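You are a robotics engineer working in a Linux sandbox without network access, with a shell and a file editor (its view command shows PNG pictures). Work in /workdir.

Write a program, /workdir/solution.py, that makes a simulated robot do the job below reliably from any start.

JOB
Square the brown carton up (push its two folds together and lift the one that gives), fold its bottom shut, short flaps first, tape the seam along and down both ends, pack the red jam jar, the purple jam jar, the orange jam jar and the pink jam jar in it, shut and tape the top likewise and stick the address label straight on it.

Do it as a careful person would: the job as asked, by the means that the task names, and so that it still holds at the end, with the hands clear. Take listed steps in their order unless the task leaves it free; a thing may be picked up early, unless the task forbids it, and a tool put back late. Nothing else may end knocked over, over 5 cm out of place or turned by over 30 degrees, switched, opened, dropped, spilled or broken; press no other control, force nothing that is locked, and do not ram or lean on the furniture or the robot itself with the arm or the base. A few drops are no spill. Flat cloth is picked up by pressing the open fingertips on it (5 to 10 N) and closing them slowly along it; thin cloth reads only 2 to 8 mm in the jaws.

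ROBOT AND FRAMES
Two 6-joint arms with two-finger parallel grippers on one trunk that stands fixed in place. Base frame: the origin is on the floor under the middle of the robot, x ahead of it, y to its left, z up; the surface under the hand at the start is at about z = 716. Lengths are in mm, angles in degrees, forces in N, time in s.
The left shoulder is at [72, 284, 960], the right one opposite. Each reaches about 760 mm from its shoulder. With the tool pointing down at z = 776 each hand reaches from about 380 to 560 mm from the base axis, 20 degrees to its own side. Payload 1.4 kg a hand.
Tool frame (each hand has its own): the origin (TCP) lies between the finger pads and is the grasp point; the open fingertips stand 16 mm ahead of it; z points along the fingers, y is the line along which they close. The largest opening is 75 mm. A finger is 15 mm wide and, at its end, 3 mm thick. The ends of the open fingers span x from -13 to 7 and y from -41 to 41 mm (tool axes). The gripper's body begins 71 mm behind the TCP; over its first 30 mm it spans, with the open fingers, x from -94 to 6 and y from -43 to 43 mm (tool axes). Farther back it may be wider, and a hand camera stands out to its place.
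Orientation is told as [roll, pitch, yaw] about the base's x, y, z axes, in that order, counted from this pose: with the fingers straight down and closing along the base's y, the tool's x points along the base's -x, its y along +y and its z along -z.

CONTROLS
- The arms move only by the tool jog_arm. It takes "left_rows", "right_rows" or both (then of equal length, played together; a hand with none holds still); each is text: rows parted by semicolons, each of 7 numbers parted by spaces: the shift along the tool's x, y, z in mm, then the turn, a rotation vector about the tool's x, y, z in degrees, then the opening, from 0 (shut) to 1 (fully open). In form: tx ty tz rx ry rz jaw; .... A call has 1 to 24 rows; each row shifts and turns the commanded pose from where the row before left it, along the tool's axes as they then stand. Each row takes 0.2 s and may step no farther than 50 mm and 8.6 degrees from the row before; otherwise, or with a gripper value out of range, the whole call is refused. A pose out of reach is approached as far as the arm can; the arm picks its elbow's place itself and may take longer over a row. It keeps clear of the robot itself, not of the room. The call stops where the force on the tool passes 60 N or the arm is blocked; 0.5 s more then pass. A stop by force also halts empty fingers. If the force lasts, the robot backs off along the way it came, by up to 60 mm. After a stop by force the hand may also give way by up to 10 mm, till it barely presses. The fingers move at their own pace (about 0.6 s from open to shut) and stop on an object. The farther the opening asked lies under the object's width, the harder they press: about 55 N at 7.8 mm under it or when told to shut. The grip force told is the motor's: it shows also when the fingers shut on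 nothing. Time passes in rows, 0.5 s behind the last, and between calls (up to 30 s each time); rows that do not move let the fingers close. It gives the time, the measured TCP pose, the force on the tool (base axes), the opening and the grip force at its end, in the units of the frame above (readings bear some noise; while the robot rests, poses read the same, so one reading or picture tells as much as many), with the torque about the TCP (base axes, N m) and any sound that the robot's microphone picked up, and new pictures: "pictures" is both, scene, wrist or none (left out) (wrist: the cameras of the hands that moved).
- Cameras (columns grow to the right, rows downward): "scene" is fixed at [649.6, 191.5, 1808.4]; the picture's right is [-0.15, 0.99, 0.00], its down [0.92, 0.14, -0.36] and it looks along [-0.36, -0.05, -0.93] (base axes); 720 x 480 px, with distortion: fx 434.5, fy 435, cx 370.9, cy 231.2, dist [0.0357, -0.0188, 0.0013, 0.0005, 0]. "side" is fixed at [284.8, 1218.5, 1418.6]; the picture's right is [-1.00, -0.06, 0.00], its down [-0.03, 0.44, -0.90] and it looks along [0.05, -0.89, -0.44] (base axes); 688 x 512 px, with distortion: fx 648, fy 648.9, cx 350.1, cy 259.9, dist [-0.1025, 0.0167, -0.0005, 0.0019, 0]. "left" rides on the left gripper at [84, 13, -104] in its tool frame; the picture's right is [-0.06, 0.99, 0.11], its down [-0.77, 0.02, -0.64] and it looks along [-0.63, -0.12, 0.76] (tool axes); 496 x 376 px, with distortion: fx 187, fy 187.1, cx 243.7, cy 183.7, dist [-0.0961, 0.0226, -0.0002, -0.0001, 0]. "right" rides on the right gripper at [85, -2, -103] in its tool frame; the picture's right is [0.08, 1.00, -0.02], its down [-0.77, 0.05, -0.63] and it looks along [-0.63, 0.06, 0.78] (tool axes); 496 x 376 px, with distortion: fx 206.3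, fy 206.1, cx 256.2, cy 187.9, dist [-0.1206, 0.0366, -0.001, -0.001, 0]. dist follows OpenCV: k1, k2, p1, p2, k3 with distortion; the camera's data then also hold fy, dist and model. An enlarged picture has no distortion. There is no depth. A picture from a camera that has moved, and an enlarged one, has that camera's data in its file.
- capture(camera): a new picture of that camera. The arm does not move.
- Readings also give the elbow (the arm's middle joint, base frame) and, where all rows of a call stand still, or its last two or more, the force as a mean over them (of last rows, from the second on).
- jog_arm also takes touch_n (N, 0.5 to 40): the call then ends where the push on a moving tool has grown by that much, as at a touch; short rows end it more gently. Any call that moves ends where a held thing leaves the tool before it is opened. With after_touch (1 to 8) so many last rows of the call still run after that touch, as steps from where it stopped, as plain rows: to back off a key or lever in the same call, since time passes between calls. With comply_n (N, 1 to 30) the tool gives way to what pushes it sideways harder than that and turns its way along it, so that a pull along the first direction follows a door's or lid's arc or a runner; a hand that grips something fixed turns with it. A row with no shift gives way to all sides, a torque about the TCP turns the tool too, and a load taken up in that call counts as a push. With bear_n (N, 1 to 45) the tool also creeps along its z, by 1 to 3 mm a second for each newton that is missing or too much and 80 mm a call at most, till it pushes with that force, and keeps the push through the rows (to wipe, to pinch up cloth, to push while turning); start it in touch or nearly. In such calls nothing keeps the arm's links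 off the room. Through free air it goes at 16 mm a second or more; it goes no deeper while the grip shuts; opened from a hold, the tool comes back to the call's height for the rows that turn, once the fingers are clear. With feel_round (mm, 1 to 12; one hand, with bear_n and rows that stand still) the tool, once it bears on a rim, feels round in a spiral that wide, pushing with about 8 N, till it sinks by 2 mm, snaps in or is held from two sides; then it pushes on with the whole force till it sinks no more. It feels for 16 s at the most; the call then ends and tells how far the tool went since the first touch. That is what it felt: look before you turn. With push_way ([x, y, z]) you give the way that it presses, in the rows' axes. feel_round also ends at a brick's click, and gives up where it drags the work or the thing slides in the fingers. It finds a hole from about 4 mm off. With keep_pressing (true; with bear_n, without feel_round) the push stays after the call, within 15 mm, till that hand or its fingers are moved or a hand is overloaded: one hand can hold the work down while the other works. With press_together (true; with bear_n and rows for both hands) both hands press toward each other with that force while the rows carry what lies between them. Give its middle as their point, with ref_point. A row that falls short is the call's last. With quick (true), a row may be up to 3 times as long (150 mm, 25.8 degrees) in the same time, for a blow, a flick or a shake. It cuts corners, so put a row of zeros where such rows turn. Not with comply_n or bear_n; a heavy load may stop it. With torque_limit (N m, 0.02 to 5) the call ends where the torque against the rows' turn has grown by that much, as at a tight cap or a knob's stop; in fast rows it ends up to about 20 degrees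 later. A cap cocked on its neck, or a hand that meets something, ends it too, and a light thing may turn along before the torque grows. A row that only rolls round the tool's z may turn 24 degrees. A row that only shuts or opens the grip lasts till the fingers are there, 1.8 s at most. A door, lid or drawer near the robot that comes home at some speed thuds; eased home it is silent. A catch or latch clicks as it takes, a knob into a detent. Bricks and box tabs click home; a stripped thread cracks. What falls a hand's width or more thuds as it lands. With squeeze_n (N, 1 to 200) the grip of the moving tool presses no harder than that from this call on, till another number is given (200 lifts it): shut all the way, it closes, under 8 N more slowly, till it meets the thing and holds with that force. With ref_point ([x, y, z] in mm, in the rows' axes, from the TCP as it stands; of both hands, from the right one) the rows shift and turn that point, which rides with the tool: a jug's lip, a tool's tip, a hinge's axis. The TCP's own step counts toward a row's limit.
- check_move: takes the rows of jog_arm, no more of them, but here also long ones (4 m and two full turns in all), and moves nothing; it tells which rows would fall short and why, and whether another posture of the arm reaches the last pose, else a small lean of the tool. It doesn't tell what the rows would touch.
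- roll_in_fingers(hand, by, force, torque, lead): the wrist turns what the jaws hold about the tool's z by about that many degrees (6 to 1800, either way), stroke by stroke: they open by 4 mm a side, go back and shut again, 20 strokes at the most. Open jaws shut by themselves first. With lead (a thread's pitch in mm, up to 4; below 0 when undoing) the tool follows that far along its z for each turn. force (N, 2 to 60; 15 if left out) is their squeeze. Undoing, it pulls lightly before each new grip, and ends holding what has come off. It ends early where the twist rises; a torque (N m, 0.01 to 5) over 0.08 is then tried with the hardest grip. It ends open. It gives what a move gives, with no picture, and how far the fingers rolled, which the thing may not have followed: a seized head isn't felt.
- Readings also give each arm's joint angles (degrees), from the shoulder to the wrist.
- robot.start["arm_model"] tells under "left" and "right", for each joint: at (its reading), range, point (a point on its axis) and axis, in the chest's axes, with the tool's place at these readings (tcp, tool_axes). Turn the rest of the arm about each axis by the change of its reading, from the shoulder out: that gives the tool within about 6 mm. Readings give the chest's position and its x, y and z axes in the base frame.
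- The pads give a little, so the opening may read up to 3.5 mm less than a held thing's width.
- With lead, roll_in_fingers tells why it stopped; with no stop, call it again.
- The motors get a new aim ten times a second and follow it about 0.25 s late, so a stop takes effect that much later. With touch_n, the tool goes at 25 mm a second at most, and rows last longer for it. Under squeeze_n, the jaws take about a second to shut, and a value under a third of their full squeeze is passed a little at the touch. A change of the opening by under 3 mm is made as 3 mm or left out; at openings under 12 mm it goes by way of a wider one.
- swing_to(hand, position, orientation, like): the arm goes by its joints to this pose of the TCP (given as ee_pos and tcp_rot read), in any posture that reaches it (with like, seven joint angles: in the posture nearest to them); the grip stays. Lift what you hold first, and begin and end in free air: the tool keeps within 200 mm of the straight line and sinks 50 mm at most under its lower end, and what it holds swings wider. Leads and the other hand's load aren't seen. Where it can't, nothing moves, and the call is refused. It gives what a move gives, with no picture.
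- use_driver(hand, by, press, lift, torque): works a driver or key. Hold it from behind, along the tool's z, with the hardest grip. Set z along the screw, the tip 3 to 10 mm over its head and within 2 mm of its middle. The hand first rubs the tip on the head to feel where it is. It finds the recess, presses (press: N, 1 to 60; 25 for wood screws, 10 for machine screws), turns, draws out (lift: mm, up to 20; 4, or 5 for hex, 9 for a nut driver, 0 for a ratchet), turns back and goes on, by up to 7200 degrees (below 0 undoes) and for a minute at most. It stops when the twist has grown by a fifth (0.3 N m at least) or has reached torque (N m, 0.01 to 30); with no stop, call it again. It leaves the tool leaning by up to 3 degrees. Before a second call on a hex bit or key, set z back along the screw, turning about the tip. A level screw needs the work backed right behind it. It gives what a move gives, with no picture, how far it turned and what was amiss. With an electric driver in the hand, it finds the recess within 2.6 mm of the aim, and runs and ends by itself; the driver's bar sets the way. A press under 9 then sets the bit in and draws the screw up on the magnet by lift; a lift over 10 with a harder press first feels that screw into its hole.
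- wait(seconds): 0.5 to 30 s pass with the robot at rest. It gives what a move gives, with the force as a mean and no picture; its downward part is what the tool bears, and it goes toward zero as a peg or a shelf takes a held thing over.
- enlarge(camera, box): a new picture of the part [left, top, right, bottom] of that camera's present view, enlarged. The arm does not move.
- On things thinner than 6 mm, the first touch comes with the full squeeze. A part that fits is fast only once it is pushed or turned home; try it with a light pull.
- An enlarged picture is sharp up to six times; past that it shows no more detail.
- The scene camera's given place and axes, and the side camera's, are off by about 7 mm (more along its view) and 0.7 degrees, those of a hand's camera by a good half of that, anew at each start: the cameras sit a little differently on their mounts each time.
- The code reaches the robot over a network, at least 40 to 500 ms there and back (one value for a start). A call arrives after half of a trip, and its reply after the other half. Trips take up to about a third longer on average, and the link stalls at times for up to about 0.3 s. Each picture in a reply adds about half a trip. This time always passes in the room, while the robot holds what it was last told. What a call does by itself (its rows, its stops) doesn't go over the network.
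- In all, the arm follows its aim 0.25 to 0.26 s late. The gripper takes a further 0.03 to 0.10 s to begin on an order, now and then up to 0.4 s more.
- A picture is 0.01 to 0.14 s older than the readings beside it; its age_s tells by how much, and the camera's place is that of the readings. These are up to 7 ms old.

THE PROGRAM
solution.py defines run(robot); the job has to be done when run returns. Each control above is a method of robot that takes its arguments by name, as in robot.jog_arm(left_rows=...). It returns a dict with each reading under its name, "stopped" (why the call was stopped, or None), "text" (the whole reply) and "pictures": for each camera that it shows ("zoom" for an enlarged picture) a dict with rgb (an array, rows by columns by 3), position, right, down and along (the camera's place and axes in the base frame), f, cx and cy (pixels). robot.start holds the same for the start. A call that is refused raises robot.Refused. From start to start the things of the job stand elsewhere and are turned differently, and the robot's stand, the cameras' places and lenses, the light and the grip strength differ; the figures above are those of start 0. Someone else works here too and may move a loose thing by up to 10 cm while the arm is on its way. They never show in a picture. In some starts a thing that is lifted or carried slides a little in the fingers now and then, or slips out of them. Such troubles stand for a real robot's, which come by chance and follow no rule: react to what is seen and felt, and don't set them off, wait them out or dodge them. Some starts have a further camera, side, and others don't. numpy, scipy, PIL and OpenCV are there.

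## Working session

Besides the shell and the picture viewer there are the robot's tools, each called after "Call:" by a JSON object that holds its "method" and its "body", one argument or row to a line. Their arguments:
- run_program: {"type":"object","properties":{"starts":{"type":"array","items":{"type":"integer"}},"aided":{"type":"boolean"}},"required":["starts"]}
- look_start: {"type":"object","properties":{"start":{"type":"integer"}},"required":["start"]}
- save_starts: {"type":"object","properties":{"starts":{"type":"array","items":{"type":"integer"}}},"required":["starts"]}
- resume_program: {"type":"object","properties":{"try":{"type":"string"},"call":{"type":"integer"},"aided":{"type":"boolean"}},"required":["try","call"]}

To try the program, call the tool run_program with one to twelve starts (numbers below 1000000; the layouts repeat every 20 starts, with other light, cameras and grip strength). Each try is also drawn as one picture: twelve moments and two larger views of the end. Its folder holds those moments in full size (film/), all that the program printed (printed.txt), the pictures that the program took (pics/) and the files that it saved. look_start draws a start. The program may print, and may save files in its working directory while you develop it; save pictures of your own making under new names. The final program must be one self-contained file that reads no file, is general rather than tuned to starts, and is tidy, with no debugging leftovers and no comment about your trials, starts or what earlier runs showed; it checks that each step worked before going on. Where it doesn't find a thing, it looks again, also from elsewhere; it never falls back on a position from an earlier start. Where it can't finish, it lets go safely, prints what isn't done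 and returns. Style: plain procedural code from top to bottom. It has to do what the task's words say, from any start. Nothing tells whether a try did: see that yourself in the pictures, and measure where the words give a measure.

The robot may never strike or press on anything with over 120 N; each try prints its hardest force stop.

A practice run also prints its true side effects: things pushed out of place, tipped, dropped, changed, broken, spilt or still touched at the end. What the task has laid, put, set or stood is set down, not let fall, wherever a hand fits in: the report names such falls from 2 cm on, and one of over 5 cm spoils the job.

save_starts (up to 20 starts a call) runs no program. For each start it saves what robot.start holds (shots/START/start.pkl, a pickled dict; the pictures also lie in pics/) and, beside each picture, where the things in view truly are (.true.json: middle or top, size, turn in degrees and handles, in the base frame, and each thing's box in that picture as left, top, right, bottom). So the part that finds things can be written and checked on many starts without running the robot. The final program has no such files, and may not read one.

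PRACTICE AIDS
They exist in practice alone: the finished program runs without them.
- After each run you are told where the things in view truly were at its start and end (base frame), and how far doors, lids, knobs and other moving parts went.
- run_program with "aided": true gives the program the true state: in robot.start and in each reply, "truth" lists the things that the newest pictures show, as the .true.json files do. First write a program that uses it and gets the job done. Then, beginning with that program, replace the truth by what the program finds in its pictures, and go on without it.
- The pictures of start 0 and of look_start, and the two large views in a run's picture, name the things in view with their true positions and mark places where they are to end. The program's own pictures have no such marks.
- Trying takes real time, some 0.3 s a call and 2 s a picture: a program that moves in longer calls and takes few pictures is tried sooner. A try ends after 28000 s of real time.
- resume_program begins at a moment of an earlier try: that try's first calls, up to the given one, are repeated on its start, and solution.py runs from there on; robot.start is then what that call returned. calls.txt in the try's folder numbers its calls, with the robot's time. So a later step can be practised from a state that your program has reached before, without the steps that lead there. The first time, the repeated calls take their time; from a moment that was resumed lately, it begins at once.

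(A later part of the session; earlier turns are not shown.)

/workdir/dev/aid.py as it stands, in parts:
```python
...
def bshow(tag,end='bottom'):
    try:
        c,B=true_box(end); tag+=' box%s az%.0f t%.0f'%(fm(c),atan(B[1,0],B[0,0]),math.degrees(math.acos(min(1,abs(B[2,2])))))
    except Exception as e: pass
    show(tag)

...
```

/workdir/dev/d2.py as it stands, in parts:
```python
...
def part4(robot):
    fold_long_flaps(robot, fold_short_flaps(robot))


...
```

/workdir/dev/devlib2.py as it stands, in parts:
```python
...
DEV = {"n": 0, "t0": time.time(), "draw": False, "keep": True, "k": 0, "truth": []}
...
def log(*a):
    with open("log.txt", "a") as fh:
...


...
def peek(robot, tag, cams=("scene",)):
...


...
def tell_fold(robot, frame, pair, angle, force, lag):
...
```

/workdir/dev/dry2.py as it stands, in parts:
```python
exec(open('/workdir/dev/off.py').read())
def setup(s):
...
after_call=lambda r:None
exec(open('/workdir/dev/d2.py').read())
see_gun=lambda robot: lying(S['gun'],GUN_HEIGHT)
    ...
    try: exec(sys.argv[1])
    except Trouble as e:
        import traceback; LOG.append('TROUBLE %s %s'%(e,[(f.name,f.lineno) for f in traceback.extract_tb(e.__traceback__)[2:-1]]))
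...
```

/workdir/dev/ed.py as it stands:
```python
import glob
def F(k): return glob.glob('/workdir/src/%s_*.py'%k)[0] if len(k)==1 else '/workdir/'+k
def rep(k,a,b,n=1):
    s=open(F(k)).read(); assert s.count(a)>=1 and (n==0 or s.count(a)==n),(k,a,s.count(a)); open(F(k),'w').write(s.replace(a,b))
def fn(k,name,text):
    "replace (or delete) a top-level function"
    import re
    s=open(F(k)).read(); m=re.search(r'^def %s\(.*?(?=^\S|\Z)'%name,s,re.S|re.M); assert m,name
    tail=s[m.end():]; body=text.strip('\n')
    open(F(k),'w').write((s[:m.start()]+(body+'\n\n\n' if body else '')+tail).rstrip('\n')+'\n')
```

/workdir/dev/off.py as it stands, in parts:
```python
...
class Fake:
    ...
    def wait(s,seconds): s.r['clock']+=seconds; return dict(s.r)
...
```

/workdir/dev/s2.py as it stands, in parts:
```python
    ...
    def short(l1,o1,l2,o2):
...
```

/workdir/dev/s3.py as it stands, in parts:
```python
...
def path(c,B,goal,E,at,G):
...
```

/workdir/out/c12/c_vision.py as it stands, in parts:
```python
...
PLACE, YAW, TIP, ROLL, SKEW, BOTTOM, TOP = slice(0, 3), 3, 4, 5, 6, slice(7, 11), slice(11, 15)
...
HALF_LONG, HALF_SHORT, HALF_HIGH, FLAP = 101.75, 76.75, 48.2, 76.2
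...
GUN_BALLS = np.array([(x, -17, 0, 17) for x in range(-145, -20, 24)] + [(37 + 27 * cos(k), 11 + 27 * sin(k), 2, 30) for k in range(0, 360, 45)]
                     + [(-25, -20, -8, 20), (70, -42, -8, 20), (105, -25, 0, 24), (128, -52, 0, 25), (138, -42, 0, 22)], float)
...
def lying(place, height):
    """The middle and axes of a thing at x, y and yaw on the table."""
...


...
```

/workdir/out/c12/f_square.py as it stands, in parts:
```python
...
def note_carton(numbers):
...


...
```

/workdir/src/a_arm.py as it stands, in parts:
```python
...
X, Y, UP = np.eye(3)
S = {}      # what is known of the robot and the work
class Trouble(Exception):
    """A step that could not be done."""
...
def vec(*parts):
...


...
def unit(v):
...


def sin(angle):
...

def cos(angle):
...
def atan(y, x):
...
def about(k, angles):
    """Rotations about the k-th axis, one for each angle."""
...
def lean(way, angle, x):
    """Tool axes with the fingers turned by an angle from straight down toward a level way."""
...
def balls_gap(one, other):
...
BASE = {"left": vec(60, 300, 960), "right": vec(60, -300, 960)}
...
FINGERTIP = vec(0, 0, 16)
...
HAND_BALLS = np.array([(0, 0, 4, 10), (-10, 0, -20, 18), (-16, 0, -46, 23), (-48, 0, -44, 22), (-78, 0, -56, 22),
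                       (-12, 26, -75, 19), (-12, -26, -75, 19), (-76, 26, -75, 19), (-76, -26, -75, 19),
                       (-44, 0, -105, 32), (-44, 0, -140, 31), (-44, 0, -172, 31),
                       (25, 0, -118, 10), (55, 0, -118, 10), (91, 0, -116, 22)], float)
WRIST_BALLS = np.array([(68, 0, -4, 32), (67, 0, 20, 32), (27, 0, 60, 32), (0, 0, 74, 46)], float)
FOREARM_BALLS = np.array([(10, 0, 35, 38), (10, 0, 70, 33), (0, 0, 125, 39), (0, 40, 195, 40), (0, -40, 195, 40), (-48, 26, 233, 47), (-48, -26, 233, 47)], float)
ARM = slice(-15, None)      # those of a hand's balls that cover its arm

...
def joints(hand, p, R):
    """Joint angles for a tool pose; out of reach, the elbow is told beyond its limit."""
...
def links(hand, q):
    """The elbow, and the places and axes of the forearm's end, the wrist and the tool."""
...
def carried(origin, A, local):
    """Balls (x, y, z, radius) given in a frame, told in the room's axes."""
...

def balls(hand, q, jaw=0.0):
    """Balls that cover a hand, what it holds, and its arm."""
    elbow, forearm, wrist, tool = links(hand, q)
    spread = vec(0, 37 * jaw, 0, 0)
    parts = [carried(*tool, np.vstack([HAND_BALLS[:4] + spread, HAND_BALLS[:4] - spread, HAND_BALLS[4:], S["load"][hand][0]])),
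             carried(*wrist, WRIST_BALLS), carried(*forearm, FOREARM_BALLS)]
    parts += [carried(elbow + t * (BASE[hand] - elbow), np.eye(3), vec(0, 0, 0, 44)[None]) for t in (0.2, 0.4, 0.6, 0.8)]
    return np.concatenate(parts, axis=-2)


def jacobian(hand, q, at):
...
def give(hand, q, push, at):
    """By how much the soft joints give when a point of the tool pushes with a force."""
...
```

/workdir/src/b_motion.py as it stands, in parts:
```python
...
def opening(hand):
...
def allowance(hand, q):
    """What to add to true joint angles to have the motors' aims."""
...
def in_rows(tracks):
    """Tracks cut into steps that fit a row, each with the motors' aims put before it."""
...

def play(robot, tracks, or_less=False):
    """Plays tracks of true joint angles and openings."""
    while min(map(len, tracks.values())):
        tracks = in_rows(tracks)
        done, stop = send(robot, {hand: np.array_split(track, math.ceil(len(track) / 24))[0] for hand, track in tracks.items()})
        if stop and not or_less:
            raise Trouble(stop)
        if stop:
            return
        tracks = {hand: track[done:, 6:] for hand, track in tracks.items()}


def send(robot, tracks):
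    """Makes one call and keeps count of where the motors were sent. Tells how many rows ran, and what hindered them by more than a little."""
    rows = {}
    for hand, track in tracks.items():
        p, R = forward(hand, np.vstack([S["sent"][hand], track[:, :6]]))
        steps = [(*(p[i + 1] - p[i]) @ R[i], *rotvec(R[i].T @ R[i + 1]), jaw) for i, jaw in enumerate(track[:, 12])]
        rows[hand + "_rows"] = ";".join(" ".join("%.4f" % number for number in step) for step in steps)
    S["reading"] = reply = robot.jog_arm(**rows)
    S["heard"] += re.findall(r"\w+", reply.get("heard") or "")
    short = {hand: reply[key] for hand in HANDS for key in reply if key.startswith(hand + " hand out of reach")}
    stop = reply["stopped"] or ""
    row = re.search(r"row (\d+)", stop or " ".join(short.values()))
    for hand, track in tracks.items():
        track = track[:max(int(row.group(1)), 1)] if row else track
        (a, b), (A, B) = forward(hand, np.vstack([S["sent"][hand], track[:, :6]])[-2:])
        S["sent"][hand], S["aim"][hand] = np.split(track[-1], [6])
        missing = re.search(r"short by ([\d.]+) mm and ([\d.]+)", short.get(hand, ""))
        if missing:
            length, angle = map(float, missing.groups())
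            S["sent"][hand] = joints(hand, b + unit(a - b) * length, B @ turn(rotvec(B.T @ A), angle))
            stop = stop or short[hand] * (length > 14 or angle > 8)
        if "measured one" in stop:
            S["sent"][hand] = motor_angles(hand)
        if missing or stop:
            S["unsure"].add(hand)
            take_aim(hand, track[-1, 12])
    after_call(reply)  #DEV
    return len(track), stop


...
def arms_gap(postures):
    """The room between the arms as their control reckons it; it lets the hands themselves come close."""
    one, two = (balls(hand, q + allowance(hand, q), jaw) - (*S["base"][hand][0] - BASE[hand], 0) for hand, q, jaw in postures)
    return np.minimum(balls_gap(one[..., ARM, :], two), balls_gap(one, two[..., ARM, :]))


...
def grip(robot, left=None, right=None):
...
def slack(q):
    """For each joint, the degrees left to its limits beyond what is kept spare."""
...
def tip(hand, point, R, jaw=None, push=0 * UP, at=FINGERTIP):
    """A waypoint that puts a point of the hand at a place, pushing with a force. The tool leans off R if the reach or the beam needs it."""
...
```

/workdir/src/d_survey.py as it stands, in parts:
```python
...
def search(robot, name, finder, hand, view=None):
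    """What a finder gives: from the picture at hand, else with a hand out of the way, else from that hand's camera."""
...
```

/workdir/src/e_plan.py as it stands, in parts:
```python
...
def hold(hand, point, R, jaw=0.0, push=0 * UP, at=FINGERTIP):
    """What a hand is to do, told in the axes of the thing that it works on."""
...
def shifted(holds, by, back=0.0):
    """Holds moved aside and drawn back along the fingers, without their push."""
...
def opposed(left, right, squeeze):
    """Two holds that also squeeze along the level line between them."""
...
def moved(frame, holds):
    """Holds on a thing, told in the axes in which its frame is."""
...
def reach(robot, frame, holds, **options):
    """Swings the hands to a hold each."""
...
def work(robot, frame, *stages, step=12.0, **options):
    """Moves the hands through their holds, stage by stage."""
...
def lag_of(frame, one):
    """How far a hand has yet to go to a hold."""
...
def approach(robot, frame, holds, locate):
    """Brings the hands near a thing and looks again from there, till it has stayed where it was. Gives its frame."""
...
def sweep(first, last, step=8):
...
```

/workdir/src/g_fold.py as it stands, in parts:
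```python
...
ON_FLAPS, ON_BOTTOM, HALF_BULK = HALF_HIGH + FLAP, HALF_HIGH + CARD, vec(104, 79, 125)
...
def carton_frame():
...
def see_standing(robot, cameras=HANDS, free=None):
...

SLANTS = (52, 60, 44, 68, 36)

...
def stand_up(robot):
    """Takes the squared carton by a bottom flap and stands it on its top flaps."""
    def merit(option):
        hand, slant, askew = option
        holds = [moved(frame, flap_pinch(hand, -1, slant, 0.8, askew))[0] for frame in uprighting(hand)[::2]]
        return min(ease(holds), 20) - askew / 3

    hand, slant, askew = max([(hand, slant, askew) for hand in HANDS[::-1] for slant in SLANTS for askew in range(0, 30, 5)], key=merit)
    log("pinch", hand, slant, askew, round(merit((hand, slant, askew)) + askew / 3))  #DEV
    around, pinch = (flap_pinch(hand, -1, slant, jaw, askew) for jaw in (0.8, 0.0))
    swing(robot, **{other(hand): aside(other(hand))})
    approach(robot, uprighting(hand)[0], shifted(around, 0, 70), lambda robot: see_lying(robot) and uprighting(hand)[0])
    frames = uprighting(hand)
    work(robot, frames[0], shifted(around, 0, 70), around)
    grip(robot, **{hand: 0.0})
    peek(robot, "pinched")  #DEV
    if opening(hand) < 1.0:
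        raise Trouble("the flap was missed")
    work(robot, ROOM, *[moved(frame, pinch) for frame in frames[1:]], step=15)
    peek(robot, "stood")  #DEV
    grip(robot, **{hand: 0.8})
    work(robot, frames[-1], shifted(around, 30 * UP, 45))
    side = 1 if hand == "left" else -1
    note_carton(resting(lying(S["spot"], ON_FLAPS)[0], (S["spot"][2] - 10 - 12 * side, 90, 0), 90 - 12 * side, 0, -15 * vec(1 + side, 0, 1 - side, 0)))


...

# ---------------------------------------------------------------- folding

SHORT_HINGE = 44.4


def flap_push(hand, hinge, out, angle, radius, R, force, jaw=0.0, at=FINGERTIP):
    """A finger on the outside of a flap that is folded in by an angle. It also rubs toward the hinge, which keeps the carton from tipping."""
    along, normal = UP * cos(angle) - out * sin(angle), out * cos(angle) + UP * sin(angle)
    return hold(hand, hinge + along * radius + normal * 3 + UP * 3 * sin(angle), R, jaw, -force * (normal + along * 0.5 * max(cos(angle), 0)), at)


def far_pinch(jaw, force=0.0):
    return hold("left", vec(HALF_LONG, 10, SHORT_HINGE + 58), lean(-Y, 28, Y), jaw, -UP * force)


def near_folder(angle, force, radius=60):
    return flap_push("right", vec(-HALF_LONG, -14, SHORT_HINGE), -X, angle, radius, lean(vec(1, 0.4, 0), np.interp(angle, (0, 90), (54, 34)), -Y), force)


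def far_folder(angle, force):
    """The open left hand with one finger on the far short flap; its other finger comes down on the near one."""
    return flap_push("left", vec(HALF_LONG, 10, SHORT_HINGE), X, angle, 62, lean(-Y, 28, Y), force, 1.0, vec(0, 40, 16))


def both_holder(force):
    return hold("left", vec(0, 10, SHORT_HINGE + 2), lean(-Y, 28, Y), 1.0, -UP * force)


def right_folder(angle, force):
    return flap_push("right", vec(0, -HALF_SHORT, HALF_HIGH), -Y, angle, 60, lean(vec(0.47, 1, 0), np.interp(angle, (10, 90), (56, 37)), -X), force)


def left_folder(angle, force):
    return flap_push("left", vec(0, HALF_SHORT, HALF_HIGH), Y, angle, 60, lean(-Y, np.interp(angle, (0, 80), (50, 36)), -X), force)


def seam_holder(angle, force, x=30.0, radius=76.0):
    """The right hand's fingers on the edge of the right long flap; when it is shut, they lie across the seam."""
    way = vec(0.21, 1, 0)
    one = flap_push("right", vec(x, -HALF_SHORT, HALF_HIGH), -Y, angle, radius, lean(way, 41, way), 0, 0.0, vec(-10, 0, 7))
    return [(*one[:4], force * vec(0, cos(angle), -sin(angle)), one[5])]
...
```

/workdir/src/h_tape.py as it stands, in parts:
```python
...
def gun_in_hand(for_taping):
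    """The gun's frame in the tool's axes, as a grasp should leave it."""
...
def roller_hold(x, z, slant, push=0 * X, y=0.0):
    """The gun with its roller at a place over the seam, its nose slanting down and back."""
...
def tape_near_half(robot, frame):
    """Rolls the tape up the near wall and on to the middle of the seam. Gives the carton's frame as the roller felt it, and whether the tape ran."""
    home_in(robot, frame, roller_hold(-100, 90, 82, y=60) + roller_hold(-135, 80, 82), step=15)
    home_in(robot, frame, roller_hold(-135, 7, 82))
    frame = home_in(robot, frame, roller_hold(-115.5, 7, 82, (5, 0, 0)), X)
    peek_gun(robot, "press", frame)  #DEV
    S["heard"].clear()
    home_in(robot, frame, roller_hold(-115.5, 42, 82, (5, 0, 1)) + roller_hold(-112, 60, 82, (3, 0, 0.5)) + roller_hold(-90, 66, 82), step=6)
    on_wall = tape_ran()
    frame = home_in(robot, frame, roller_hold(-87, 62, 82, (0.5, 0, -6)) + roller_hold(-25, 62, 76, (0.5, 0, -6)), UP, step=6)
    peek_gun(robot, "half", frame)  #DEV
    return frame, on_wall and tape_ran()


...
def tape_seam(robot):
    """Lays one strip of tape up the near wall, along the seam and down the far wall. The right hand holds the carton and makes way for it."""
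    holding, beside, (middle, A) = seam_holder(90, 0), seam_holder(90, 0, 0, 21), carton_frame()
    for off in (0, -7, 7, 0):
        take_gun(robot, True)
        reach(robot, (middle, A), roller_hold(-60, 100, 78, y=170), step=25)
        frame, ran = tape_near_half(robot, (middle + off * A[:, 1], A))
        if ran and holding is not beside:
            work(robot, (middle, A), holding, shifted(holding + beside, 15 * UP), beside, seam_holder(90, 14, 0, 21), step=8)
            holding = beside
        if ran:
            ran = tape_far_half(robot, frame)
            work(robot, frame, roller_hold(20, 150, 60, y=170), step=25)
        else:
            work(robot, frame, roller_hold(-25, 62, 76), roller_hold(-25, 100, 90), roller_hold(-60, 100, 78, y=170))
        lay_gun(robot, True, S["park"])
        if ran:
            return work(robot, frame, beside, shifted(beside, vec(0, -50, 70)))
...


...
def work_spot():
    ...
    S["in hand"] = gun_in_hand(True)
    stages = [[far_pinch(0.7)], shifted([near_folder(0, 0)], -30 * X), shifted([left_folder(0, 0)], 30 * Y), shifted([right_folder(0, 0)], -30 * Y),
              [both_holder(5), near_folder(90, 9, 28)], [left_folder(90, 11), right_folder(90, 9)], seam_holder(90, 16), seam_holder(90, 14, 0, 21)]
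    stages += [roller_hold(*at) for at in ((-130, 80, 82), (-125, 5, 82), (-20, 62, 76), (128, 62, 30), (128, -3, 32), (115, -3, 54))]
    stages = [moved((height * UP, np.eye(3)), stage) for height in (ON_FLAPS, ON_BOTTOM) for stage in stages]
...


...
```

```bash
cd /workdir && cat > /tmp/e.py <<'E'
import sys; sys.path.insert(0,'/workdir/dev')
from ed import *
fn('b','play','''
def play(robot, tracks, or_less=False):
    """Plays tracks of true joint angles and openings. It goes on past a few rows that fall only a little short."""
    shortfall = 0.0
    while min(map(len, tracks.values())):
        tracks = in_rows(tracks)
        done, stop, missed = send(robot, {hand: np.array_split(track, math.ceil(len(track) / 24))[0] for hand, track in tracks.items()})
        shortfall += missed
        if shortfall > 40 and not or_less:
            raise Trouble(stop)
        if shortfall > 40:
            return
        tracks = {hand: track[done:, 6:] for hand, track in tracks.items()}
''')
rep('b','Tells how many rows ran, and what hindered them by more than a little.','Tells how many rows ran, what stopped them, and how badly.')
rep('b','''    stop = reply["stopped"] or ""
    row = re.search(r"row (\\d+)", stop or " ".join(short.values()))
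''','''    stop, missed = reply["stopped"] or " ".join(short.values()), math.inf if reply["stopped"] else 4.0 * len(short)
    row = re.search(r"row (\\d+)", stop)
''')
rep('b','stop = stop or short[hand] * (length > 14 or angle > 8)','missed += length + angle')
rep('b','if missing or stop:','if missing or reply["stopped"]:')
s=open(F('g')).read()
s=s[:s.index('# ---------------------------------------------------------------- folding')]+'''# ---------------------------------------------------------------- folding

SHORT_HINGE = 44.4


def flap_push(hand, hinge, out, angle, radius, R, force, jaw=0.0, at=FINGERTIP):
    """A finger on the outside of a flap that is folded in by an angle."""
    along, normal = UP * cos(angle) - out * sin(angle), out * cos(angle) + UP * sin(angle)
    return hold(hand, hinge + along * radius + normal * 3 + UP * 2 * sin(angle), R, jaw, -force * normal, at)


def pushing(one, push):
    return (*one[:4], push, one[5])


def far_pinch(jaw, force=0.0):
    return hold("left", vec(HALF_LONG, 10, SHORT_HINGE + 58), lean(-Y, 28, Y), jaw, -UP * force)


def near_folder(angle, force, radius=66):
    return flap_push("right", vec(-HALF_LONG, -14, SHORT_HINGE), -X, angle, radius, lean(vec(1, 0.4, 0), 35, -Y), force)


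def far_folder(angle, force, radius=66):
    """The open left hand with one finger on the far short flap, bearing down so that the carton does not tip."""
    one = flap_push("left", vec(HALF_LONG, 10, SHORT_HINGE), X, angle, radius, lean(-Y, 28, Y), force, 1.0, vec(0, 40, 16))
    return pushing(one, one[4] - UP * 0.3 * force * cos(angle))


def both_holder(force):
    """The open left hand with a finger on each short flap."""
    return hold("left", vec(0, 10, SHORT_HINGE + 2), lean(-Y, 28, Y), 1.0, -UP * force)


def right_bender(angle, jaw, force=0.0):
    """The right hand's fingers astride the near end of the right long flap, turning with it."""
    A = about(0, -angle)
    return [hold("right", vec(-77, -HALF_SHORT, HALF_HIGH) + 54 * A[:, 2], A @ lean(X, 60, -X), jaw, -UP * force, 0 * X)]


def right_folder(angle, force, radius=62, x=0.0):
    way = vec(0.21, 1, 0)
    return flap_push("right", vec(x, -HALF_SHORT, HALF_HIGH), -Y, angle, radius, lean(way, 39, way), force)


def left_folder(angle, force):
    return flap_push("left", vec(0, HALF_SHORT, HALF_HIGH), Y, angle, np.interp(angle, (35, 90), (67, 56)), lean(-Y, 37, -X), force)


def seam_holder(force, angle=90.0):
    """The right hand's fingers over the edge of the right long flap; when it is shut, they lie across the seam."""
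    return [right_folder(angle, force, 87, 30)]


def side_holder(force):
    return [right_folder(90, force, 27)]


def fold(robot, frame, anchor, folder, angles, force):
    """Folds a flap through some angles while the other hand holds the carton, pushing harder or softer as the flap lags or leads."""
    def pair(angle):
        pusher = folder(angle, force * min((angle - angles[0]) / 14, 1))
        return opposed(anchor, pushing(pusher, pusher[4] * UP), max(pusher[4] @ inward, 0))

    upright, shut = folder(0, 0)[1], folder(90, 0)[1]
    inward, hinge = unit((shut - upright) * (1, 1, 0)), vec(*upright[:2], shut[2])
    for first, last in zip(angles, angles[1:]):
        way = sweep(first, last, 4)
        for _ in range(4):
            work(robot, frame, *map(pair, way))
            finger = upright - lag_of(frame, folder(0, 0)) + lag_of(frame, anchor) * (1, 1, 0) - hinge
            lag = last - atan(finger @ inward, finger[2])
            tell_fold(robot, frame, pair(last)[::-1], last, force, lag)  #DEV
            force, way = np.clip(force + lag * (0.08 + 0.12 * sin(last) ** 2), 2, 10), [last]
            if lag < 9:
                break
        if lag > 16:
            raise Trouble("the flap does not fold")


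def fold_short_flaps(robot):
    """Holds the far short flap while the near one is folded, then folds it too. The open left hand is left holding both down."""
    ready = [far_pinch(0.7)] + shifted([near_folder(0, 0)], -30 * X)
    frame = approach(robot, carton_frame(), shifted(ready, 55 * UP), see_standing)
    work(robot, frame, ready)
    pinch_flap(robot, "left")
    fold(robot, frame, far_pinch(0.0, 6), near_folder, (0, 25, 60, 92), 5)
    work(robot, frame, [near_folder(80, 1), near_folder(65, 0)], shifted([near_folder(55, 0), near_folder(60, 0, 28)], vec(-6, 0, 8)),
         [near_folder(65, 0, 28), near_folder(75, 3, 28), near_folder(90, 6, 28)], step=8)
    peek(robot, "near")  #DEV
    work(robot, frame, [far_pinch(0.0), far_pinch(0.5)], shifted([far_pinch(1.0)], -10 * X), shifted([far_folder(0, 0)], 8 * X), step=6)
    fold(robot, frame, near_folder(90, 6, 28), far_folder, (0, 25, 60, 90), 5)
    S["carton"][TOP][1::2], radius = 92, 62
    for _ in range(4):
        frame = see_standing(robot, ())
        off = lag_of(frame, both_holder(0))[0]
        log("off", round(off))  #DEV
        if abs(off) < 6:
            break
        work(robot, frame, [far_folder(angle, 0) for angle in (80, 60, 45)], [far_folder(angle, max(angle - 55, 0) / 10, radius) for angle in sweep(45, 90)])
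        radius -= lag_of(frame, both_holder(0))[0]
    else:
        raise Trouble("the fingers do not come down on both short flaps")
    work(robot, frame, [both_holder(4), both_holder(6), near_folder(90, 2, 28), near_folder(90, 0, 28)], shifted([near_folder(90, 0, 28)], vec(-45, 0, 110)))
    peek(robot, "short", ("scene", "left", "right"))  #DEV


def fold_long_flaps(robot):
    """Folds the long flaps over the short ones, which the left hand is holding. The right hand is left holding the seam shut."""
    frame = see_standing(robot, ("right",))
    left_flare, right_flare = np.minimum(S["carton"][TOP][::2], 0)
    reach(robot, frame, shifted(right_bender(right_flare, 0.6), 0, 60))
    work(robot, frame, right_bender(right_flare, 0.6))
    pinch_flap(robot, "right")
    work(robot, frame, *[right_bender(angle, 0.0, 5) for angle in sweep(right_flare, 46)], degrees=4)
    peek(robot, "bent")  #DEV
    work(robot, frame, right_bender(26, 0.0))
    grip(robot, right=0.5)
    work(robot, frame, shifted(right_bender(26, 0.5), 0, 60))
    note_carton(np.r_[S["carton"][:13], 20, 92])
    reach(robot, frame, shifted([right_folder(20, 0)], vec(0, -25, 35)))
    holding = shifted([both_holder(0)], -lag_of(frame, both_holder(0)) * X)[0]
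    work(robot, frame, shifted([right_folder(20, 0)], -15 * Y))
    fold(robot, frame, pushing(holding, -6.5 * UP), right_folder, (24, 56), 4)
    leaving = shifted([holding], vec(0, 22, 54)) + shifted([holding], vec(0, 60, 120))
    leaving += shifted([left_folder(left_flare, 0)], vec(0, 30, 60)) + shifted([left_folder(left_flare, 0)], 25 * Y)
    work(robot, frame, leaving, [pushing(right_folder(angle, 0), -6 * UP) for angle in (58, 66, 80, 90)], step=15)
    peek(robot, "out")  #DEV
    fold(robot, frame, right_folder(90, 14), left_folder, (left_flare, 22, 55, 88), 6.5)
    work(robot, frame, [left_folder(90, 11), right_folder(90, 9)])
    S["carton"][TOP] = 90
    robot.wait(seconds=6)
    frame = see_standing(robot, ())
    work(robot, frame, *[shifted([right_folder(angle, 0)], UP * (90 - angle) / 3) for angle in (75, 60, 45)], shifted(seam_holder(0, 45), 8 * UP),
         *[seam_holder((angle - 50) / 8, angle) for angle in sweep(50, 90)], seam_holder(16))
    if abs(lag_of(frame, *seam_holder(0))[2]) > 10:
        raise Trouble("the long flaps do not lie flat")
    work(robot, frame, [left_folder(90, 0)], shifted([left_folder(90, 0)], vec(0, 60, 70)), step=15)
    peek(robot, "held", ("scene", "left", "right"))  #DEV
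'''
open(F('g'),'w').write(s)
rep('g','''SLANTS = ''','''def pinch_flap(robot, hand):
    grip(robot, **{hand: 0.0})
    if opening(hand) < 1.0:
        raise Trouble("the flap was missed")


SLANTS = ''')
rep('g','''    grip(robot, **{hand: 0.0})
    peek(robot, "pinched")  #DEV
    if opening(hand) < 1.0:
        raise Trouble("the flap was missed")
''','''    pinch_flap(robot, hand)
    peek(robot, "pinched")  #DEV
''')
rep('h','seam_holder(90, 0), seam_holder(90, 0, 0, 21)','seam_holder(0), side_holder(0)')
rep('h','seam_holder(90, 14, 0, 21), step','side_holder(14), step')
rep('h','''shifted([right_folder(0, 0)], -30 * Y),
              [both_holder(5), near_folder(90, 9, 28)], [left_folder(90, 11), right_folder(90, 9)], seam_holder(90, 16), seam_holder(90, 14, 0, 21)]''','''shifted(right_bender(0, 0.6), 0, 30),
              right_bender(46, 0.0), [both_holder(5), near_folder(90, 6, 28)], [left_folder(90, 11), right_folder(90, 9)], seam_holder(16), side_holder(14)]''')
E
python3 /tmp/e.py; sed -i 's/^S\["taken"\]={}/S["taken"]={}; tell_fold=peek; lag_of=lambda f,o: 0*X\ndef fold(robot,frame,anchor,folder,angles,force): work(robot,frame,*[[anchor,folder(a,2)] for a in sweep(angles[0],angles[-1])])/' /tmp/t2.txt; sed -i "s/ and not ('ARMS' in l and int(l.split()\[-1\])>-12)//" /tmp/t2.txt; cp /tmp/t2.txt dev/whole.txt; dev/dr dev/whole.txt 330
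```

```text
Traceback (most recent call last):
  File "/workdir/dev/dry2.py", line 29, in <module>
    try: exec(sys.argv[1])
         ~~~~^^^^^^^^^^^^^
  File "<string>", line 9, in <module>
  File "/workdir/src/k_job.py", line 19, in ready_gun
    set_right(robot)
    ~~~~~~~~~^^^^^^^
  File "/workdir/src/g_fold.py", line 88, in set_right
    watch_carton(robot)
    ~~~~~~~~~~~~^^^^^^^
  File "/workdir/src/g_fold.py", line 28, in watch_carton
    swing(robot, **{hand: watching(hand, carton_frame()[0]) for hand in hands})
    ~~~~~^^^^^^^^^^^^^^^^^^^^^^^^^^^^^^^^^^^^^^^^^^^^^^^^^^^^^^^^^^^^^^^^^^^^^^
  File "/workdir/src/b_motion.py", line 261, in swing
    return follow(robot, routes, step)
  File "/workdir/src/b_motion.py", line 242, in follow
    play(robot, {hand: between(track, places) for hand, track in routes.items()})
    ~~~~^^^^^^^^^^^^^^^^^^^^^^^^^^^^^^^^^^^^^^^^^^^^^^^^^^^^^^^^^^^^^^^^^^^^^^^^^
  File "/workdir/src/b_motion.py", line 58, in play
    done, stop, missed = send(robot, {hand: np.array_split(track, math.ceil(len(track) / 24))[0] for hand, track in tracks.items()})
    ^^^^^^^^^^^^^^^^^^
ValueError: not enough values to unpack (expected 3, got 2)
Traceback (most recent call last):
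  File "/workdir/dev/dry2.py", line 29, in <module>
    try: exec(sys.argv[1])
         ~~~~^^^^^^^^^^^^^
  File "<string>", line 9, in <module>
  File "/workdir/src/k_job.py", line 19, in ready_gun
    set_right(robot)
    ~~~~~~~~~^^^^^^^
  File "/workdir/src/g_fold.py", line 88, in set_right
    watch_carton(robot)
    ~~~~~~~~~~~~^^^^^^^
  File "/workdir/src/g_fold.py", line 28, in watch_carton
    swing(robot, **{hand: watching(hand, carton_frame()[0]) for hand in hands})
    ~~~~~^^^^^^^^^^^^^^^^^^^^^^^^^^^^^^^^^^^^^^^^^^^^^^^^^^^^^^^^^^^^^^^^^^^^^^
  File "/workdir/src/b_motion.py", line 261, in swing
    return follow(robot, routes, step)
  File "/workdir/src/b_motion.py", line 242, in follow
    play(robot, {hand: between(track, places) for hand, track in routes.items()})
    ~~~~^^^^^^^^^^^^^^^^^^^^^^^^^^^^^^^^^^^^^^^^^^^^^^^^^^^^^^^^^^^^^^^^^^^^^^^^^
  File "/workdir/src/b_motion.py", line 58, in play
    done, stop, missed = send(robot, {hand: np.array_split(track, math.ceil(len(track) / 24))[0] for hand, track in tracks.items()})
    ^^^^^^^^^^^^^^^^^^
ValueError: not enough values to unpack (expected 3, got 2)
```

```bash
cd /workdir && cat > /tmp/e.py <<'E'
import sys; sys.path.insert(0,'/workdir/dev')
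from ed import *
rep('b','return len(track), stop','return len(track), stop, missed')
for k in ('k','dev/d2.py'): rep(k,'''    fold_long_flaps(robot, fold_short_flaps(robot))
''','''    fold_short_flaps(robot)
    fold_long_flaps(robot)
''')
rep('dev/dry2.py','    except Trouble as e:','    except Exception as e:')
E
python3 /tmp/e.py; dev/dr dev/whole.txt 330
```

```text
0 13s |rea [7]~lean l 14 [7]BEAM left 1 [9]~lean l 11 |shu [32]~lean r 10 [35]~lean r 12 [50]HANDS -9 [50]ARMS -40 [51]HANDS -9 [51]ARMS -42 [52]HANDS -9 [52]ARMS -6 [53]ARMS -32 [54]ARMS -32 [56]HANDS -11 [69]~lean r 9 |tur [71]~lean r 9 [72]~lean r 9 [73]~lean l 20 [77]~lean r 14 |shu [98]~lean r 11 [99]HANDS -8 [114]ARMS -24 
1 11s |rea |shu [31]~lean r 9 [32]HANDS -8 [46]ARMS -16 [47]ARMS -16 [49]ARMS -3 [50]ARMS 1 [52]HANDS -9 |tur [73]~lean r 9 |shu [94]~lean r 9 [95]HANDS -9 [109]ARMS 1 [110]ARMS 1 [112]ARMS 10 |ret |sti
2 10s |rea |shu [28]~lean r 8 [31]~lean r 10 [32]HANDS -9 [47]ARMS -21 [48]ARMS -21 [49]ARMS 4 [50]ARMS -16 [51]ARMS -9 [53]HANDS -8 [67]~lean r 8 |tur [75]~lean r 15 |shu [96]~lean r 9 [97]HANDS -10 [112]ARMS -11 [113]ARMS -11 [114]ARMS 7 [115]ARMS 5 [116]ARMS 9 |ret |sti
3 16s |rea |shu [29]~lean r 9 [32]~lean r 13 [47]ARMS -41 [48]ARMS -41 [49]ARMS -5 [50]ARMS -17 [51]ARMS -17 [53]HANDS -11 [66]~lean r 8 |tur [68]~lean r 8 [69]~lean r 8 [70]~lean l 13 [74]~lean r 13 |shu [95]~lean r 12 [96]HANDS -8 [110]ARMS -14 [111]ARMS -14 [112]ARMS 3 [113]ARMS 0 [114]ARMS 0 |ret |sti
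4 10s |rea |shu [31]~lean r 11 [46]ARMS -27 [47]ARMS -27 [48]ARMS 7 [49]ARMS -9 [50]ARMS -9 [52]HANDS -11 |tur [70]~lean l 12 [74]~lean r 11 |shu [95]~lean r 10 [96]HANDS -8 [110]ARMS -6 [111]ARMS -6 [113]ARMS 5 [114]ARMS 5 |ret |sti
5 10s |rea |shu [31]~lean r 9 [32]HANDS -10 [47]ARMS -10 [48]ARMS -10 [49]ARMS -2 [50]ARMS -16 [51]ARMS -7 |tur [71]~lean l 17 [75]~lean r 14 |shu [96]~lean r 8 [97]HANDS -11 [112]ARMS -7 [113]ARMS -7 [115]ARMS -6 [116]ARMS 0 |ret |sti
6 10s |rea |shu [31]~lean r 11 [32]HANDS -9 [47]ARMS 2 [48]ARMS 2 [50]ARMS 5 [53]HANDS -8 |tur |shu [96]~lean r 10 [97]HANDS -9 [112]ARMS 8 [113]ARMS 8 |ret |sti
7 11s |rea |shu [31]~lean r 10 [32]HANDS -9 [46]ARMS -12 [47]ARMS -12 [49]ARMS -10 [50]ARMS -5 [52]HANDS -9 |tur [73]~lean r 10 |shu [94]~lean r 9 [95]HANDS -9 [109]ARMS -2 [110]ARMS -2 [112]ARMS 3 [113]ARMS 6 |ret |sti
8 10s |rea |shu [28]~lean r 8 [31]HANDS -9 [32]HANDS -10 [47]ARMS -14 [48]ARMS -14 [49]ARMS 9 [50]ARMS 6 [51]ARMS 8 [53]HANDS -10 [66]~lean r 8 |tur [74]~lean r 13 |shu [95]HANDS -9 [96]HANDS -9 [112]ARMS 10 |ret |sti
9 10s |rea |shu [31]~lean r 8 [32]HANDS -10 [47]ARMS 7 [48]ARMS 7 [50]ARMS 5 |tur [74]~lean r 8 |shu [96]HANDS -10 |ret |sti
10 12s |rea |shu [32]HANDS -12 |tur [70]~lean l 10 [74]~lean r 10 |shu [96]HANDS -11 |ret |sti
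11 12s |rea |shu [28]~lean r 13 [30]~lean r 8 [31]~lean r 11 [47]HANDS -15 [47]ARMS -52 [48]HANDS -18 [48]ARMS -52 [49]HANDS -18 [49]ARMS -19 [50]HANDS -9 [50]ARMS -31 [51]ARMS -31 [52]ARMS 7 [53]HANDS -14 [66]~lean r 12 |tur [68]~lean r 12 [69]~lean r 12 [70]~lean l 16 [74]~lean r 17 |shu [95]~lean r 10 [111]HANDS -16 [111]ARMS
12 11s |rea |shu [33]HANDS -9 [47]ARMS -5 [48]ARMS -5 [50]ARMS 1 [51]ARMS 6 |tur [74]~lean r 9 |shu [96]HANDS -9 [111]ARMS 7 [112]ARMS 7 |ret |sti
13 13s |rea |shu [31]~lean r 9 [32]HANDS -9 [40]~lean l 10 [41]~lean l 10 [42]~lean l 10 [47]ARMS -23 [48]ARMS -23 [49]ARMS -4 [50]ARMS 6 [51]ARMS 6 [53]HANDS -9 |tur [71]~lean l 20 [75]~lean r 13 |shu [96]~lean r 8 [97]HANDS -9 [105]~lean l 10 [106]~lean l 10 [107]~lean l 10 [112]ARMS -10 [113]ARMS -10 [114]ARMS -5 [115]ARMS 10
14 10s |rea |shu [28]~lean r 9 [31]HANDS -9 [32]HANDS -9 [46]ARMS -18 [47]ARMS -18 [48]ARMS 0 [49]ARMS -14 [50]ARMS -10 [52]HANDS -9 [65]~lean r 9 |tur [67]~lean r 8 [68]~lean r 8 [73]~lean r 16 |shu [94]HANDS -9 [95]HANDS -10 [109]ARMS -11 [110]ARMS -11 [112]ARMS 0 [113]ARMS 4 |ret |sti
15 10s |rea |shu [28]~lean r 9 [31]~lean r 13 [32]HANDS -10 [47]ARMS -30 [48]ARMS -30 [49]ARMS -10 [50]ARMS -25 [51]ARMS -19 [53]HANDS -8 [67]~lean r 8 |tur [69]~lean r 8 [70]~lean r 8 [75]~lean r 17 |shu [96]~lean r 12 [97]HANDS -10 [111]ARMS -22 [112]ARMS -22 [113]ARMS 1 [114]ARMS -6 [115]ARMS -1 |ret |sti
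16 10s |rea |shu [32]HANDS -9 [46]ARMS -23 [47]ARMS -23 [48]ARMS -2 [49]ARMS -1 [50]ARMS 2 [52]HANDS -9 |tur [73]~lean r 13 |shu [95]HANDS -9 [109]ARMS -6 [110]ARMS -6 [111]ARMS 0 [112]ARMS 9 |ret |sti
17 9s |rea |shu [31]~lean r 8 [32]HANDS -9 [47]ARMS -14 [48]ARMS -14 [50]ARMS -8 [51]ARMS -5 [53]HANDS -9 |tur [74]~lean r 10 |shu [96]HANDS -9 [110]ARMS 0 [111]ARMS 0 [113]ARMS 6 [114]ARMS 8 |ret |sti
18 10s |rea |shu [31]~lean r 8 [32]HANDS -10 |tur |shu [92]~lean r 11 [97]HANDS -10 |ret |sti
19 10s |rea |shu [32]HANDS -11 [47]ARMS 7 [48]ARMS 5 [49]ARMS 9 [50]ARMS 2 [52]HANDS -8 |tur [74]~lean r 14 |shu [96]HANDS -11 [111]ARMS 9 [112]ARMS 9 [114]ARMS 4 |ret |sti [166]~lean r 8
```

```bash
cd /workdir && cat > /tmp/a.txt <<'E'
S["in hand"]=origin,A=gun_in_hand(True)
GB=np.column_stack([origin + GUN_BALLS[:, :3] @ A.T, GUN_BALLS[:, 3]])
def Q(fr,one):
    h,pt,R,j,push,at=moved(fr,[one])[0]; q=joints(h,pt-R@at,R); return q,q+give(h,q,push,at)
for pl in ((420,-40,28),(400,-20,32)):
  for H in (ON_FLAPS,):
   for wx,ln,x in ((.21,48,30),(.21,39,30),(.21,43,30),(0,41,30),(-.2,41,30),(0,41,45)):
    o=[]; fr=lying(vec(*pl),H); way=vec(wx,1,0)
    one=flap_push("right", vec(x, -HALF_SHORT, HALF_HIGH), -Y, 90, 87, lean(way, ln, way), 16); qr,qra=Q(fr,one)
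    for at in ((-100,90,82,(0,0,0),60),(-135,80,82),(-135,7,82),(-87,62,82),(-25,62,76,(0,0,-6))):
      ql,qla=Q(fr,roller_hold(*at)[0]); S["load"]["left"]=(GB,4*UP,origin + A @ vec(16, -15, 0))
      a=pair(balls('left',ql),balls('right',qr)); S["load"]["left"]=(GB[:0],4*UP,origin + A @ vec(16, -15, 0))
      b=pair(balls('left',qla+allowance('left',qla)),balls('right',qra))
      o+=['|',a,b]
    print(pl,wx,ln,x,'sl%.0f:%d'%(slack(qr).min(),slack(qr).argmin()+1),*o)
E
python3 dev/dry2.py "$(cat /tmp/a.txt)" "[4]"
```

```text
(420, -40, 28) 0.21 48 30 sl23:4 | 88(33,26) 87(0,26) | 21(21,26) 24(0,26) | 26(19,26) 24(0,26) | 47(21,26) 33(0,26) | 4(33,18) 84(0,18)
(420, -40, 28) 0.21 39 30 sl21:4 | 82(21,26) 75(0,26) | 13(21,26) 8(0,26) | 24(19,26) 23(0,26) | 46(20,26) 28(0,26) | 4(33,18) 74(0,23)
(420, -40, 28) 0.21 43 30 sl22:4 | 85(22,26) 80(0,26) | 16(21,26) 15(0,26) | 25(19,26) 23(0,26) | 47(21,26) 30(0,26) | 2(33,18) 83(0,18)
(420, -40, 28) 0 41 30 sl1:4 | 67(28,28) 87(0,26) | 11(29,28) 36(0,26) | 13(19,26) 12(0,26) | 27(22,26) 26(0,26) | 6(33,18) 77(0,25)
(420, -40, 28) -0.2 41 30 sl-27:4 | 61(30,26) 122(0,26) | 1(31,28) 86(0,26) | 2(33,28) 27(0,26) | 1(27,28) 66(0,26) | -5(33,18) 69(0,26)
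(420, -40, 28) 0 41 45 sl-4:4 | 62(28,28) 96(0,26) | 3(29,28) 52(0,26) | 13(20,26) 13(0,26) | 15(28,28) 34(0,26) | 20(33,18) 69(0,26)
(400, -20, 32) 0.21 48 30 sl23:4 | 86(22,26) 86(0,26) | 19(21,26) 22(0,26) | 24(19,26) 24(0,26) | 44(21,26) 31(0,26) | 4(33,18) 83(0,18)
(400, -20, 32) 0.21 39 30 sl21:4 | 80(21,26) 73(0,26) | 11(21,26) 6(0,26) | 22(19,26) 24(0,26) | 44(20,26) 25(0,26) | 4(33,18) 75(0,23)
(400, -20, 32) 0.21 43 30 sl22:4 | 83(22,26) 79(0,26) | 14(21,26) 13(0,26) | 23(19,26) 24(0,26) | 45(20,26) 28(0,26) | 2(33,18) 82(0,18)
(400, -20, 32) 0 41 30 sl2:4 | 65(28,28) 85(0,26) | 11(29,28) 34(0,26) | 11(19,26) 12(0,28) | 25(21,26) 23(0,26) | 6(33,18) 77(0,25)
(400, -20, 32) -0.2 41 30 sl-27:4 | 60(25,28) 122(0,26) | -0(31,28) 87(0,26) | 1(33,28) 29(0,26) | 0(27,28) 65(0,26) | -2(33,18) 66(0,26)
(400, -20, 32) 0 41 45 sl-3:4 | 60(28,28) 93(0,26) | 3(29,28) 49(0,26) | 12(20,26) 14(0,26) | 15(28,28) 31(0,26) | 20(33,18) 68(0,26)
4 0s
```

```bash
cd /workdir && cat > /tmp/e.py <<'E'
import sys; sys.path.insert(0,'/workdir/dev')
from ed import *
rep('a','ARM = slice(-15, None)      # those of a hand\'s balls that cover its arm','ARM, LIMB = slice(19, 34), slice(34)        # which balls cover an arm without and with its hand')
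fn('a','balls','''
def balls(hand, q, jaw=0.0):
    """Balls that cover a hand, its arm, and what it holds."""
    elbow, forearm, wrist, tool = links(hand, q)
    spread = vec(0, 37 * jaw, 0, 0)
    parts = [carried(*tool, np.vstack([HAND_BALLS[:4] + spread, HAND_BALLS[:4] - spread, HAND_BALLS[4:]])),
             carried(*wrist, WRIST_BALLS), carried(*forearm, FOREARM_BALLS)]
    parts += [carried(elbow + t * (BASE[hand] - elbow), np.eye(3), vec(0, 0, 0, 44)[None]) for t in (0.2, 0.4, 0.6, 0.8)]
    return np.concatenate(parts + [carried(*tool, S["load"][hand][0])], axis=-2)
''')
rep('b','balls_gap(one[..., ARM, :], two), balls_gap(one, two[..., ARM, :])','balls_gap(one[..., ARM, :], two[..., LIMB, :]), balls_gap(one[..., LIMB, :], two[..., ARM, :])')
rep('h','roller_hold(-100, 90, 82, y=60) + roller_hold(-135, 80, 82), step=15)','roller_hold(-100, 90, 82, y=70) + roller_hold(-135, 75, 82, y=35), step=15)')
rep('h','((-130, 80, 82), (-125, 5, 82)','((-130, 75, 82, 0 * X, 35), (-125, 5, 82)')
E
python3 /tmp/e.py; sed -i 's/^LOG\[:\]=\[re.sub(r.\\d+ \/ \\d+ |!! .,..,l) for l in LOG if /&not re.search(r"HANDS.* -(8|9|10|11|12)$|lean . ([89]|1[0-3])$",l) and /' dev/whole.txt;  dev/dr dev/whole.txt 230; dev/rs "080/23@146 080/20@155 080/24@145 080/25@150 080/26@143 080/31@145" 'set_right(robot)
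part4(robot)'
```

```text
0 14s |rea [7]~lean l 14 [7]BEAM left 1 |shu [51]ARMS 0 [52]ARMS 0 [53]ARMS 1 [54]ARMS 3 |tur [73]~lean l 20 [77]~lean r 14 |shu [117]ARMS -5 [118]ARMS -5 |ret |sti
1 11s |rea |shu |tur |shu |ret |sti
2 10s |rea |shu [48]ARMS 8 [49]ARMS 8 |tur [75]~lean r 15 |shu |ret |sti
3 16s |rea |shu [48]ARMS 5 [49]ARMS 10 [50]ARMS 7 [51]ARMS 8 |tur |shu [113]ARMS 2 [114]ARMS 2 |ret |sti
4 10s |rea |shu |tur |shu [113]ARMS 9 [114]ARMS 9 |ret |sti
5 10s |rea |shu |tur [71]~lean l 17 [75]~lean r 14 |shu |ret |sti
6 10s |rea |shu |tur |shu |ret |sti
7 10s |rea |shu |tur |shu |ret |sti
8 9s |rea |shu |tur |shu |ret |sti
9 9s |rea |shu |tur |shu |ret |sti
10 13s |rea |shu |tur |shu |ret |sti
11 13s |rea |shu [48]HANDS -18 [48]ARMS -6 [49]HANDS -18 [49]ARMS -1 [50]ARMS -12 [51]ARMS -12 [53]HANDS -14 |tur [70]~lean l 16 [74]~lean r 17 |shu [111]ARMS 7 [112]ARMS 7 [114]ARMS -2 [115]ARMS -2 |ret |sti
12 11s |rea |shu |tur |shu |ret |sti
13 13s |rea |shu |tur [71]~lean l 20 |shu |ret |sti
14 10s |rea |shu |tur [73]~lean r 16 |shu |ret |sti
15 10s |rea |shu [48]ARMS -1 [49]ARMS -1 |tur [75]~lean r 17 |shu |ret |sti
16 10s |rea |shu |tur |shu |ret |sti
17 10s |rea |shu |tur |shu |ret |sti
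18 10s |rea |shu |tur |shu |ret |sti
19 10s |rea |shu |tur [74]~lean r 14 |shu |ret |sti
[(307.2, '080_start23', 146), (298.2, '080_start20', 155), (309.8, '080_start24', 145), (312.6, '080_start25', 150), (269.4, '080_start26', 143), (288.7, '080_start31', 145)]
```

Call:
{"method": "resume_program", "body": {
  "try": "080_start23",
  "call": 146,
  "aided": true
}}

```text
start 23: the program ran to its end; ended at 433 s after 69 calls; force stops 0; side effects: jam carton right bottom is still touched; jam carton front bottom is still touched; picture: runs/085_start23/film.png
truly, at the start (base frame, mm): brown carton middle [342.0, 13.0, 728.0], turned -113.0 degrees; jam jar middle [354.0, -365.0, 765.0], turned 19.0 degrees; brown carton inside top [303.0, 30.0, 805.0], turned -113.0 degrees; jam jar middle [258.0, -346.0, 765.0], turned 100.0 degrees; jam jar middle [233.0, -450.0, 765.0], turned -85.0 degrees; jam jar middle [310.0, -450.0, 765.0], turned -69.0 degrees; address label middle [369.0, 368.0, 802.0], turned -103.0 degrees; brown carton left bottom flap middle [276.0, 69.0, 735.0], turned to 0.0 degrees (shut 90.0, open 0.0); brown carton front bottom flap middle [263.0, 47.0, 728.0], turned to 0.0 degrees (shut 90.0, open 0.0); jar tray middle [278.0, -410.0, 733.0], turned -106.0 degrees; brown carton left wall middle [352.0, 36.0, 735.0], turned to 2.0 degrees (shut 90.0, open 0.0); brown carton back bottom flap middle [203.0, -90.0, 737.0], turned to 0.0 degrees (shut 90.0, open 0.0); brown carton back wall middle [282.0, -125.0, 737.0], turned to 178.0 degrees (shut 90.0, open 0.0); brown carton right bottom flap middle [196.0, -115.0, 731.0], turned to -0.0 degrees (shut 90.0, open 0.0); brown carton right wall middle [272.0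, -148.0, 731.0], turned to 2.0 degrees (shut 90.0, open 0.0); brown carton left top flap middle [427.0, 3.0, 735.0], turned to 0.0 degrees (shut 90.0, open 0.0)
truly, at the end (base frame, mm): brown carton middle [429.0, -104.0, 849.0], turned 32.0 degrees; jam jar middle [354.0, -365.0, 765.0], turned 19.0 degrees; brown carton inside top [389.0, -39.0, 892.0], turned 32.0 degrees; jam jar middle [258.0, -346.0, 765.0], turned 100.0 degrees; jam jar middle [233.0, -450.0, 765.0], turned -85.0 degrees; jam jar middle [310.0, -450.0, 765.0], turned -69.0 degrees; address label middle [369.0, 368.0, 802.0], turned -103.0 degrees; brown carton right bottom flap middle [443.0, -4.0, 894.0], turned to 90.3 degrees (shut 90.0, open 0.0); brown carton back bottom flap middle [340.0, 43.0, 932.0], turned to -28.5 degrees (shut 90.0, open 0.0); brown carton front bottom flap middle [409.0, -72.0, 897.0], turned to 90.3 degrees (shut 90.0, open 0.0); brown carton left bottom flap middle [336.0, -72.0, 894.0], turned to 90.0 degrees (shut 90.0, open 0.0); brown carton back wall middle [350.0, 28.0, 850.0], turned to 90.9 degrees (shut 90.0, open 0.0); brown carton right wall middle [476.0, 16.0, 850.0], turned to 89.1 degrees (shut 90.0, open 0.0); brown carton left wall middle [303.0, -91.0, 850.0], turned to 89.1 degrees (shut 90.0, open 0.0); brown carton right top flap middle [476.0, 16.0, 767.0], turned to 0.3 degrees (shut 90.0, open 0.0); brown carton back top flap middle [347.0, 32.0, 764.0], turned to -7.3 degrees (shut 90.0, open 0.0)
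truly, parts that move: brown carton left bottom flap turns from 90 (shut) to 0 (open) degrees: 0 at the start, 0 to 100.8 on the way, 90 at the end; brown carton front bottom flap turns from 90 (shut) to 0 (open) degrees: 0 at the start, 0 to 90.3 on the way, 90.3 at the end; brown carton left wall turns from 90 (shut) to 0 (open) degrees: 2 at the start, 2 to 90.7 on the way, 89.1 at the end; brown carton back bottom flap turns from 90 (shut) to 0 (open) degrees: 0 at the start, -58.4 to 0 on the way, -28.5 at the end; brown carton back wall turns from 90 (shut) to 0 (open) degrees: 178 at the start, 89.3 to 178 on the way, 90.9 at the end; brown carton right bottom flap turns from 90 (shut) to 0 (open) degrees: -0 at the start, -0.1 to 102.6 on the way, 90.3 at the end; brown carton right wall turns from 90 (shut) to 0 (open) degrees: 2 at the start, 2 to 90.7 on the way, 89.1 at the end; brown carton left top flap turns from 90 (shut) to 0 (open) degrees: 0 at the start, 0 to 0 on the way, -0 at the end
calls 215 real 275
```

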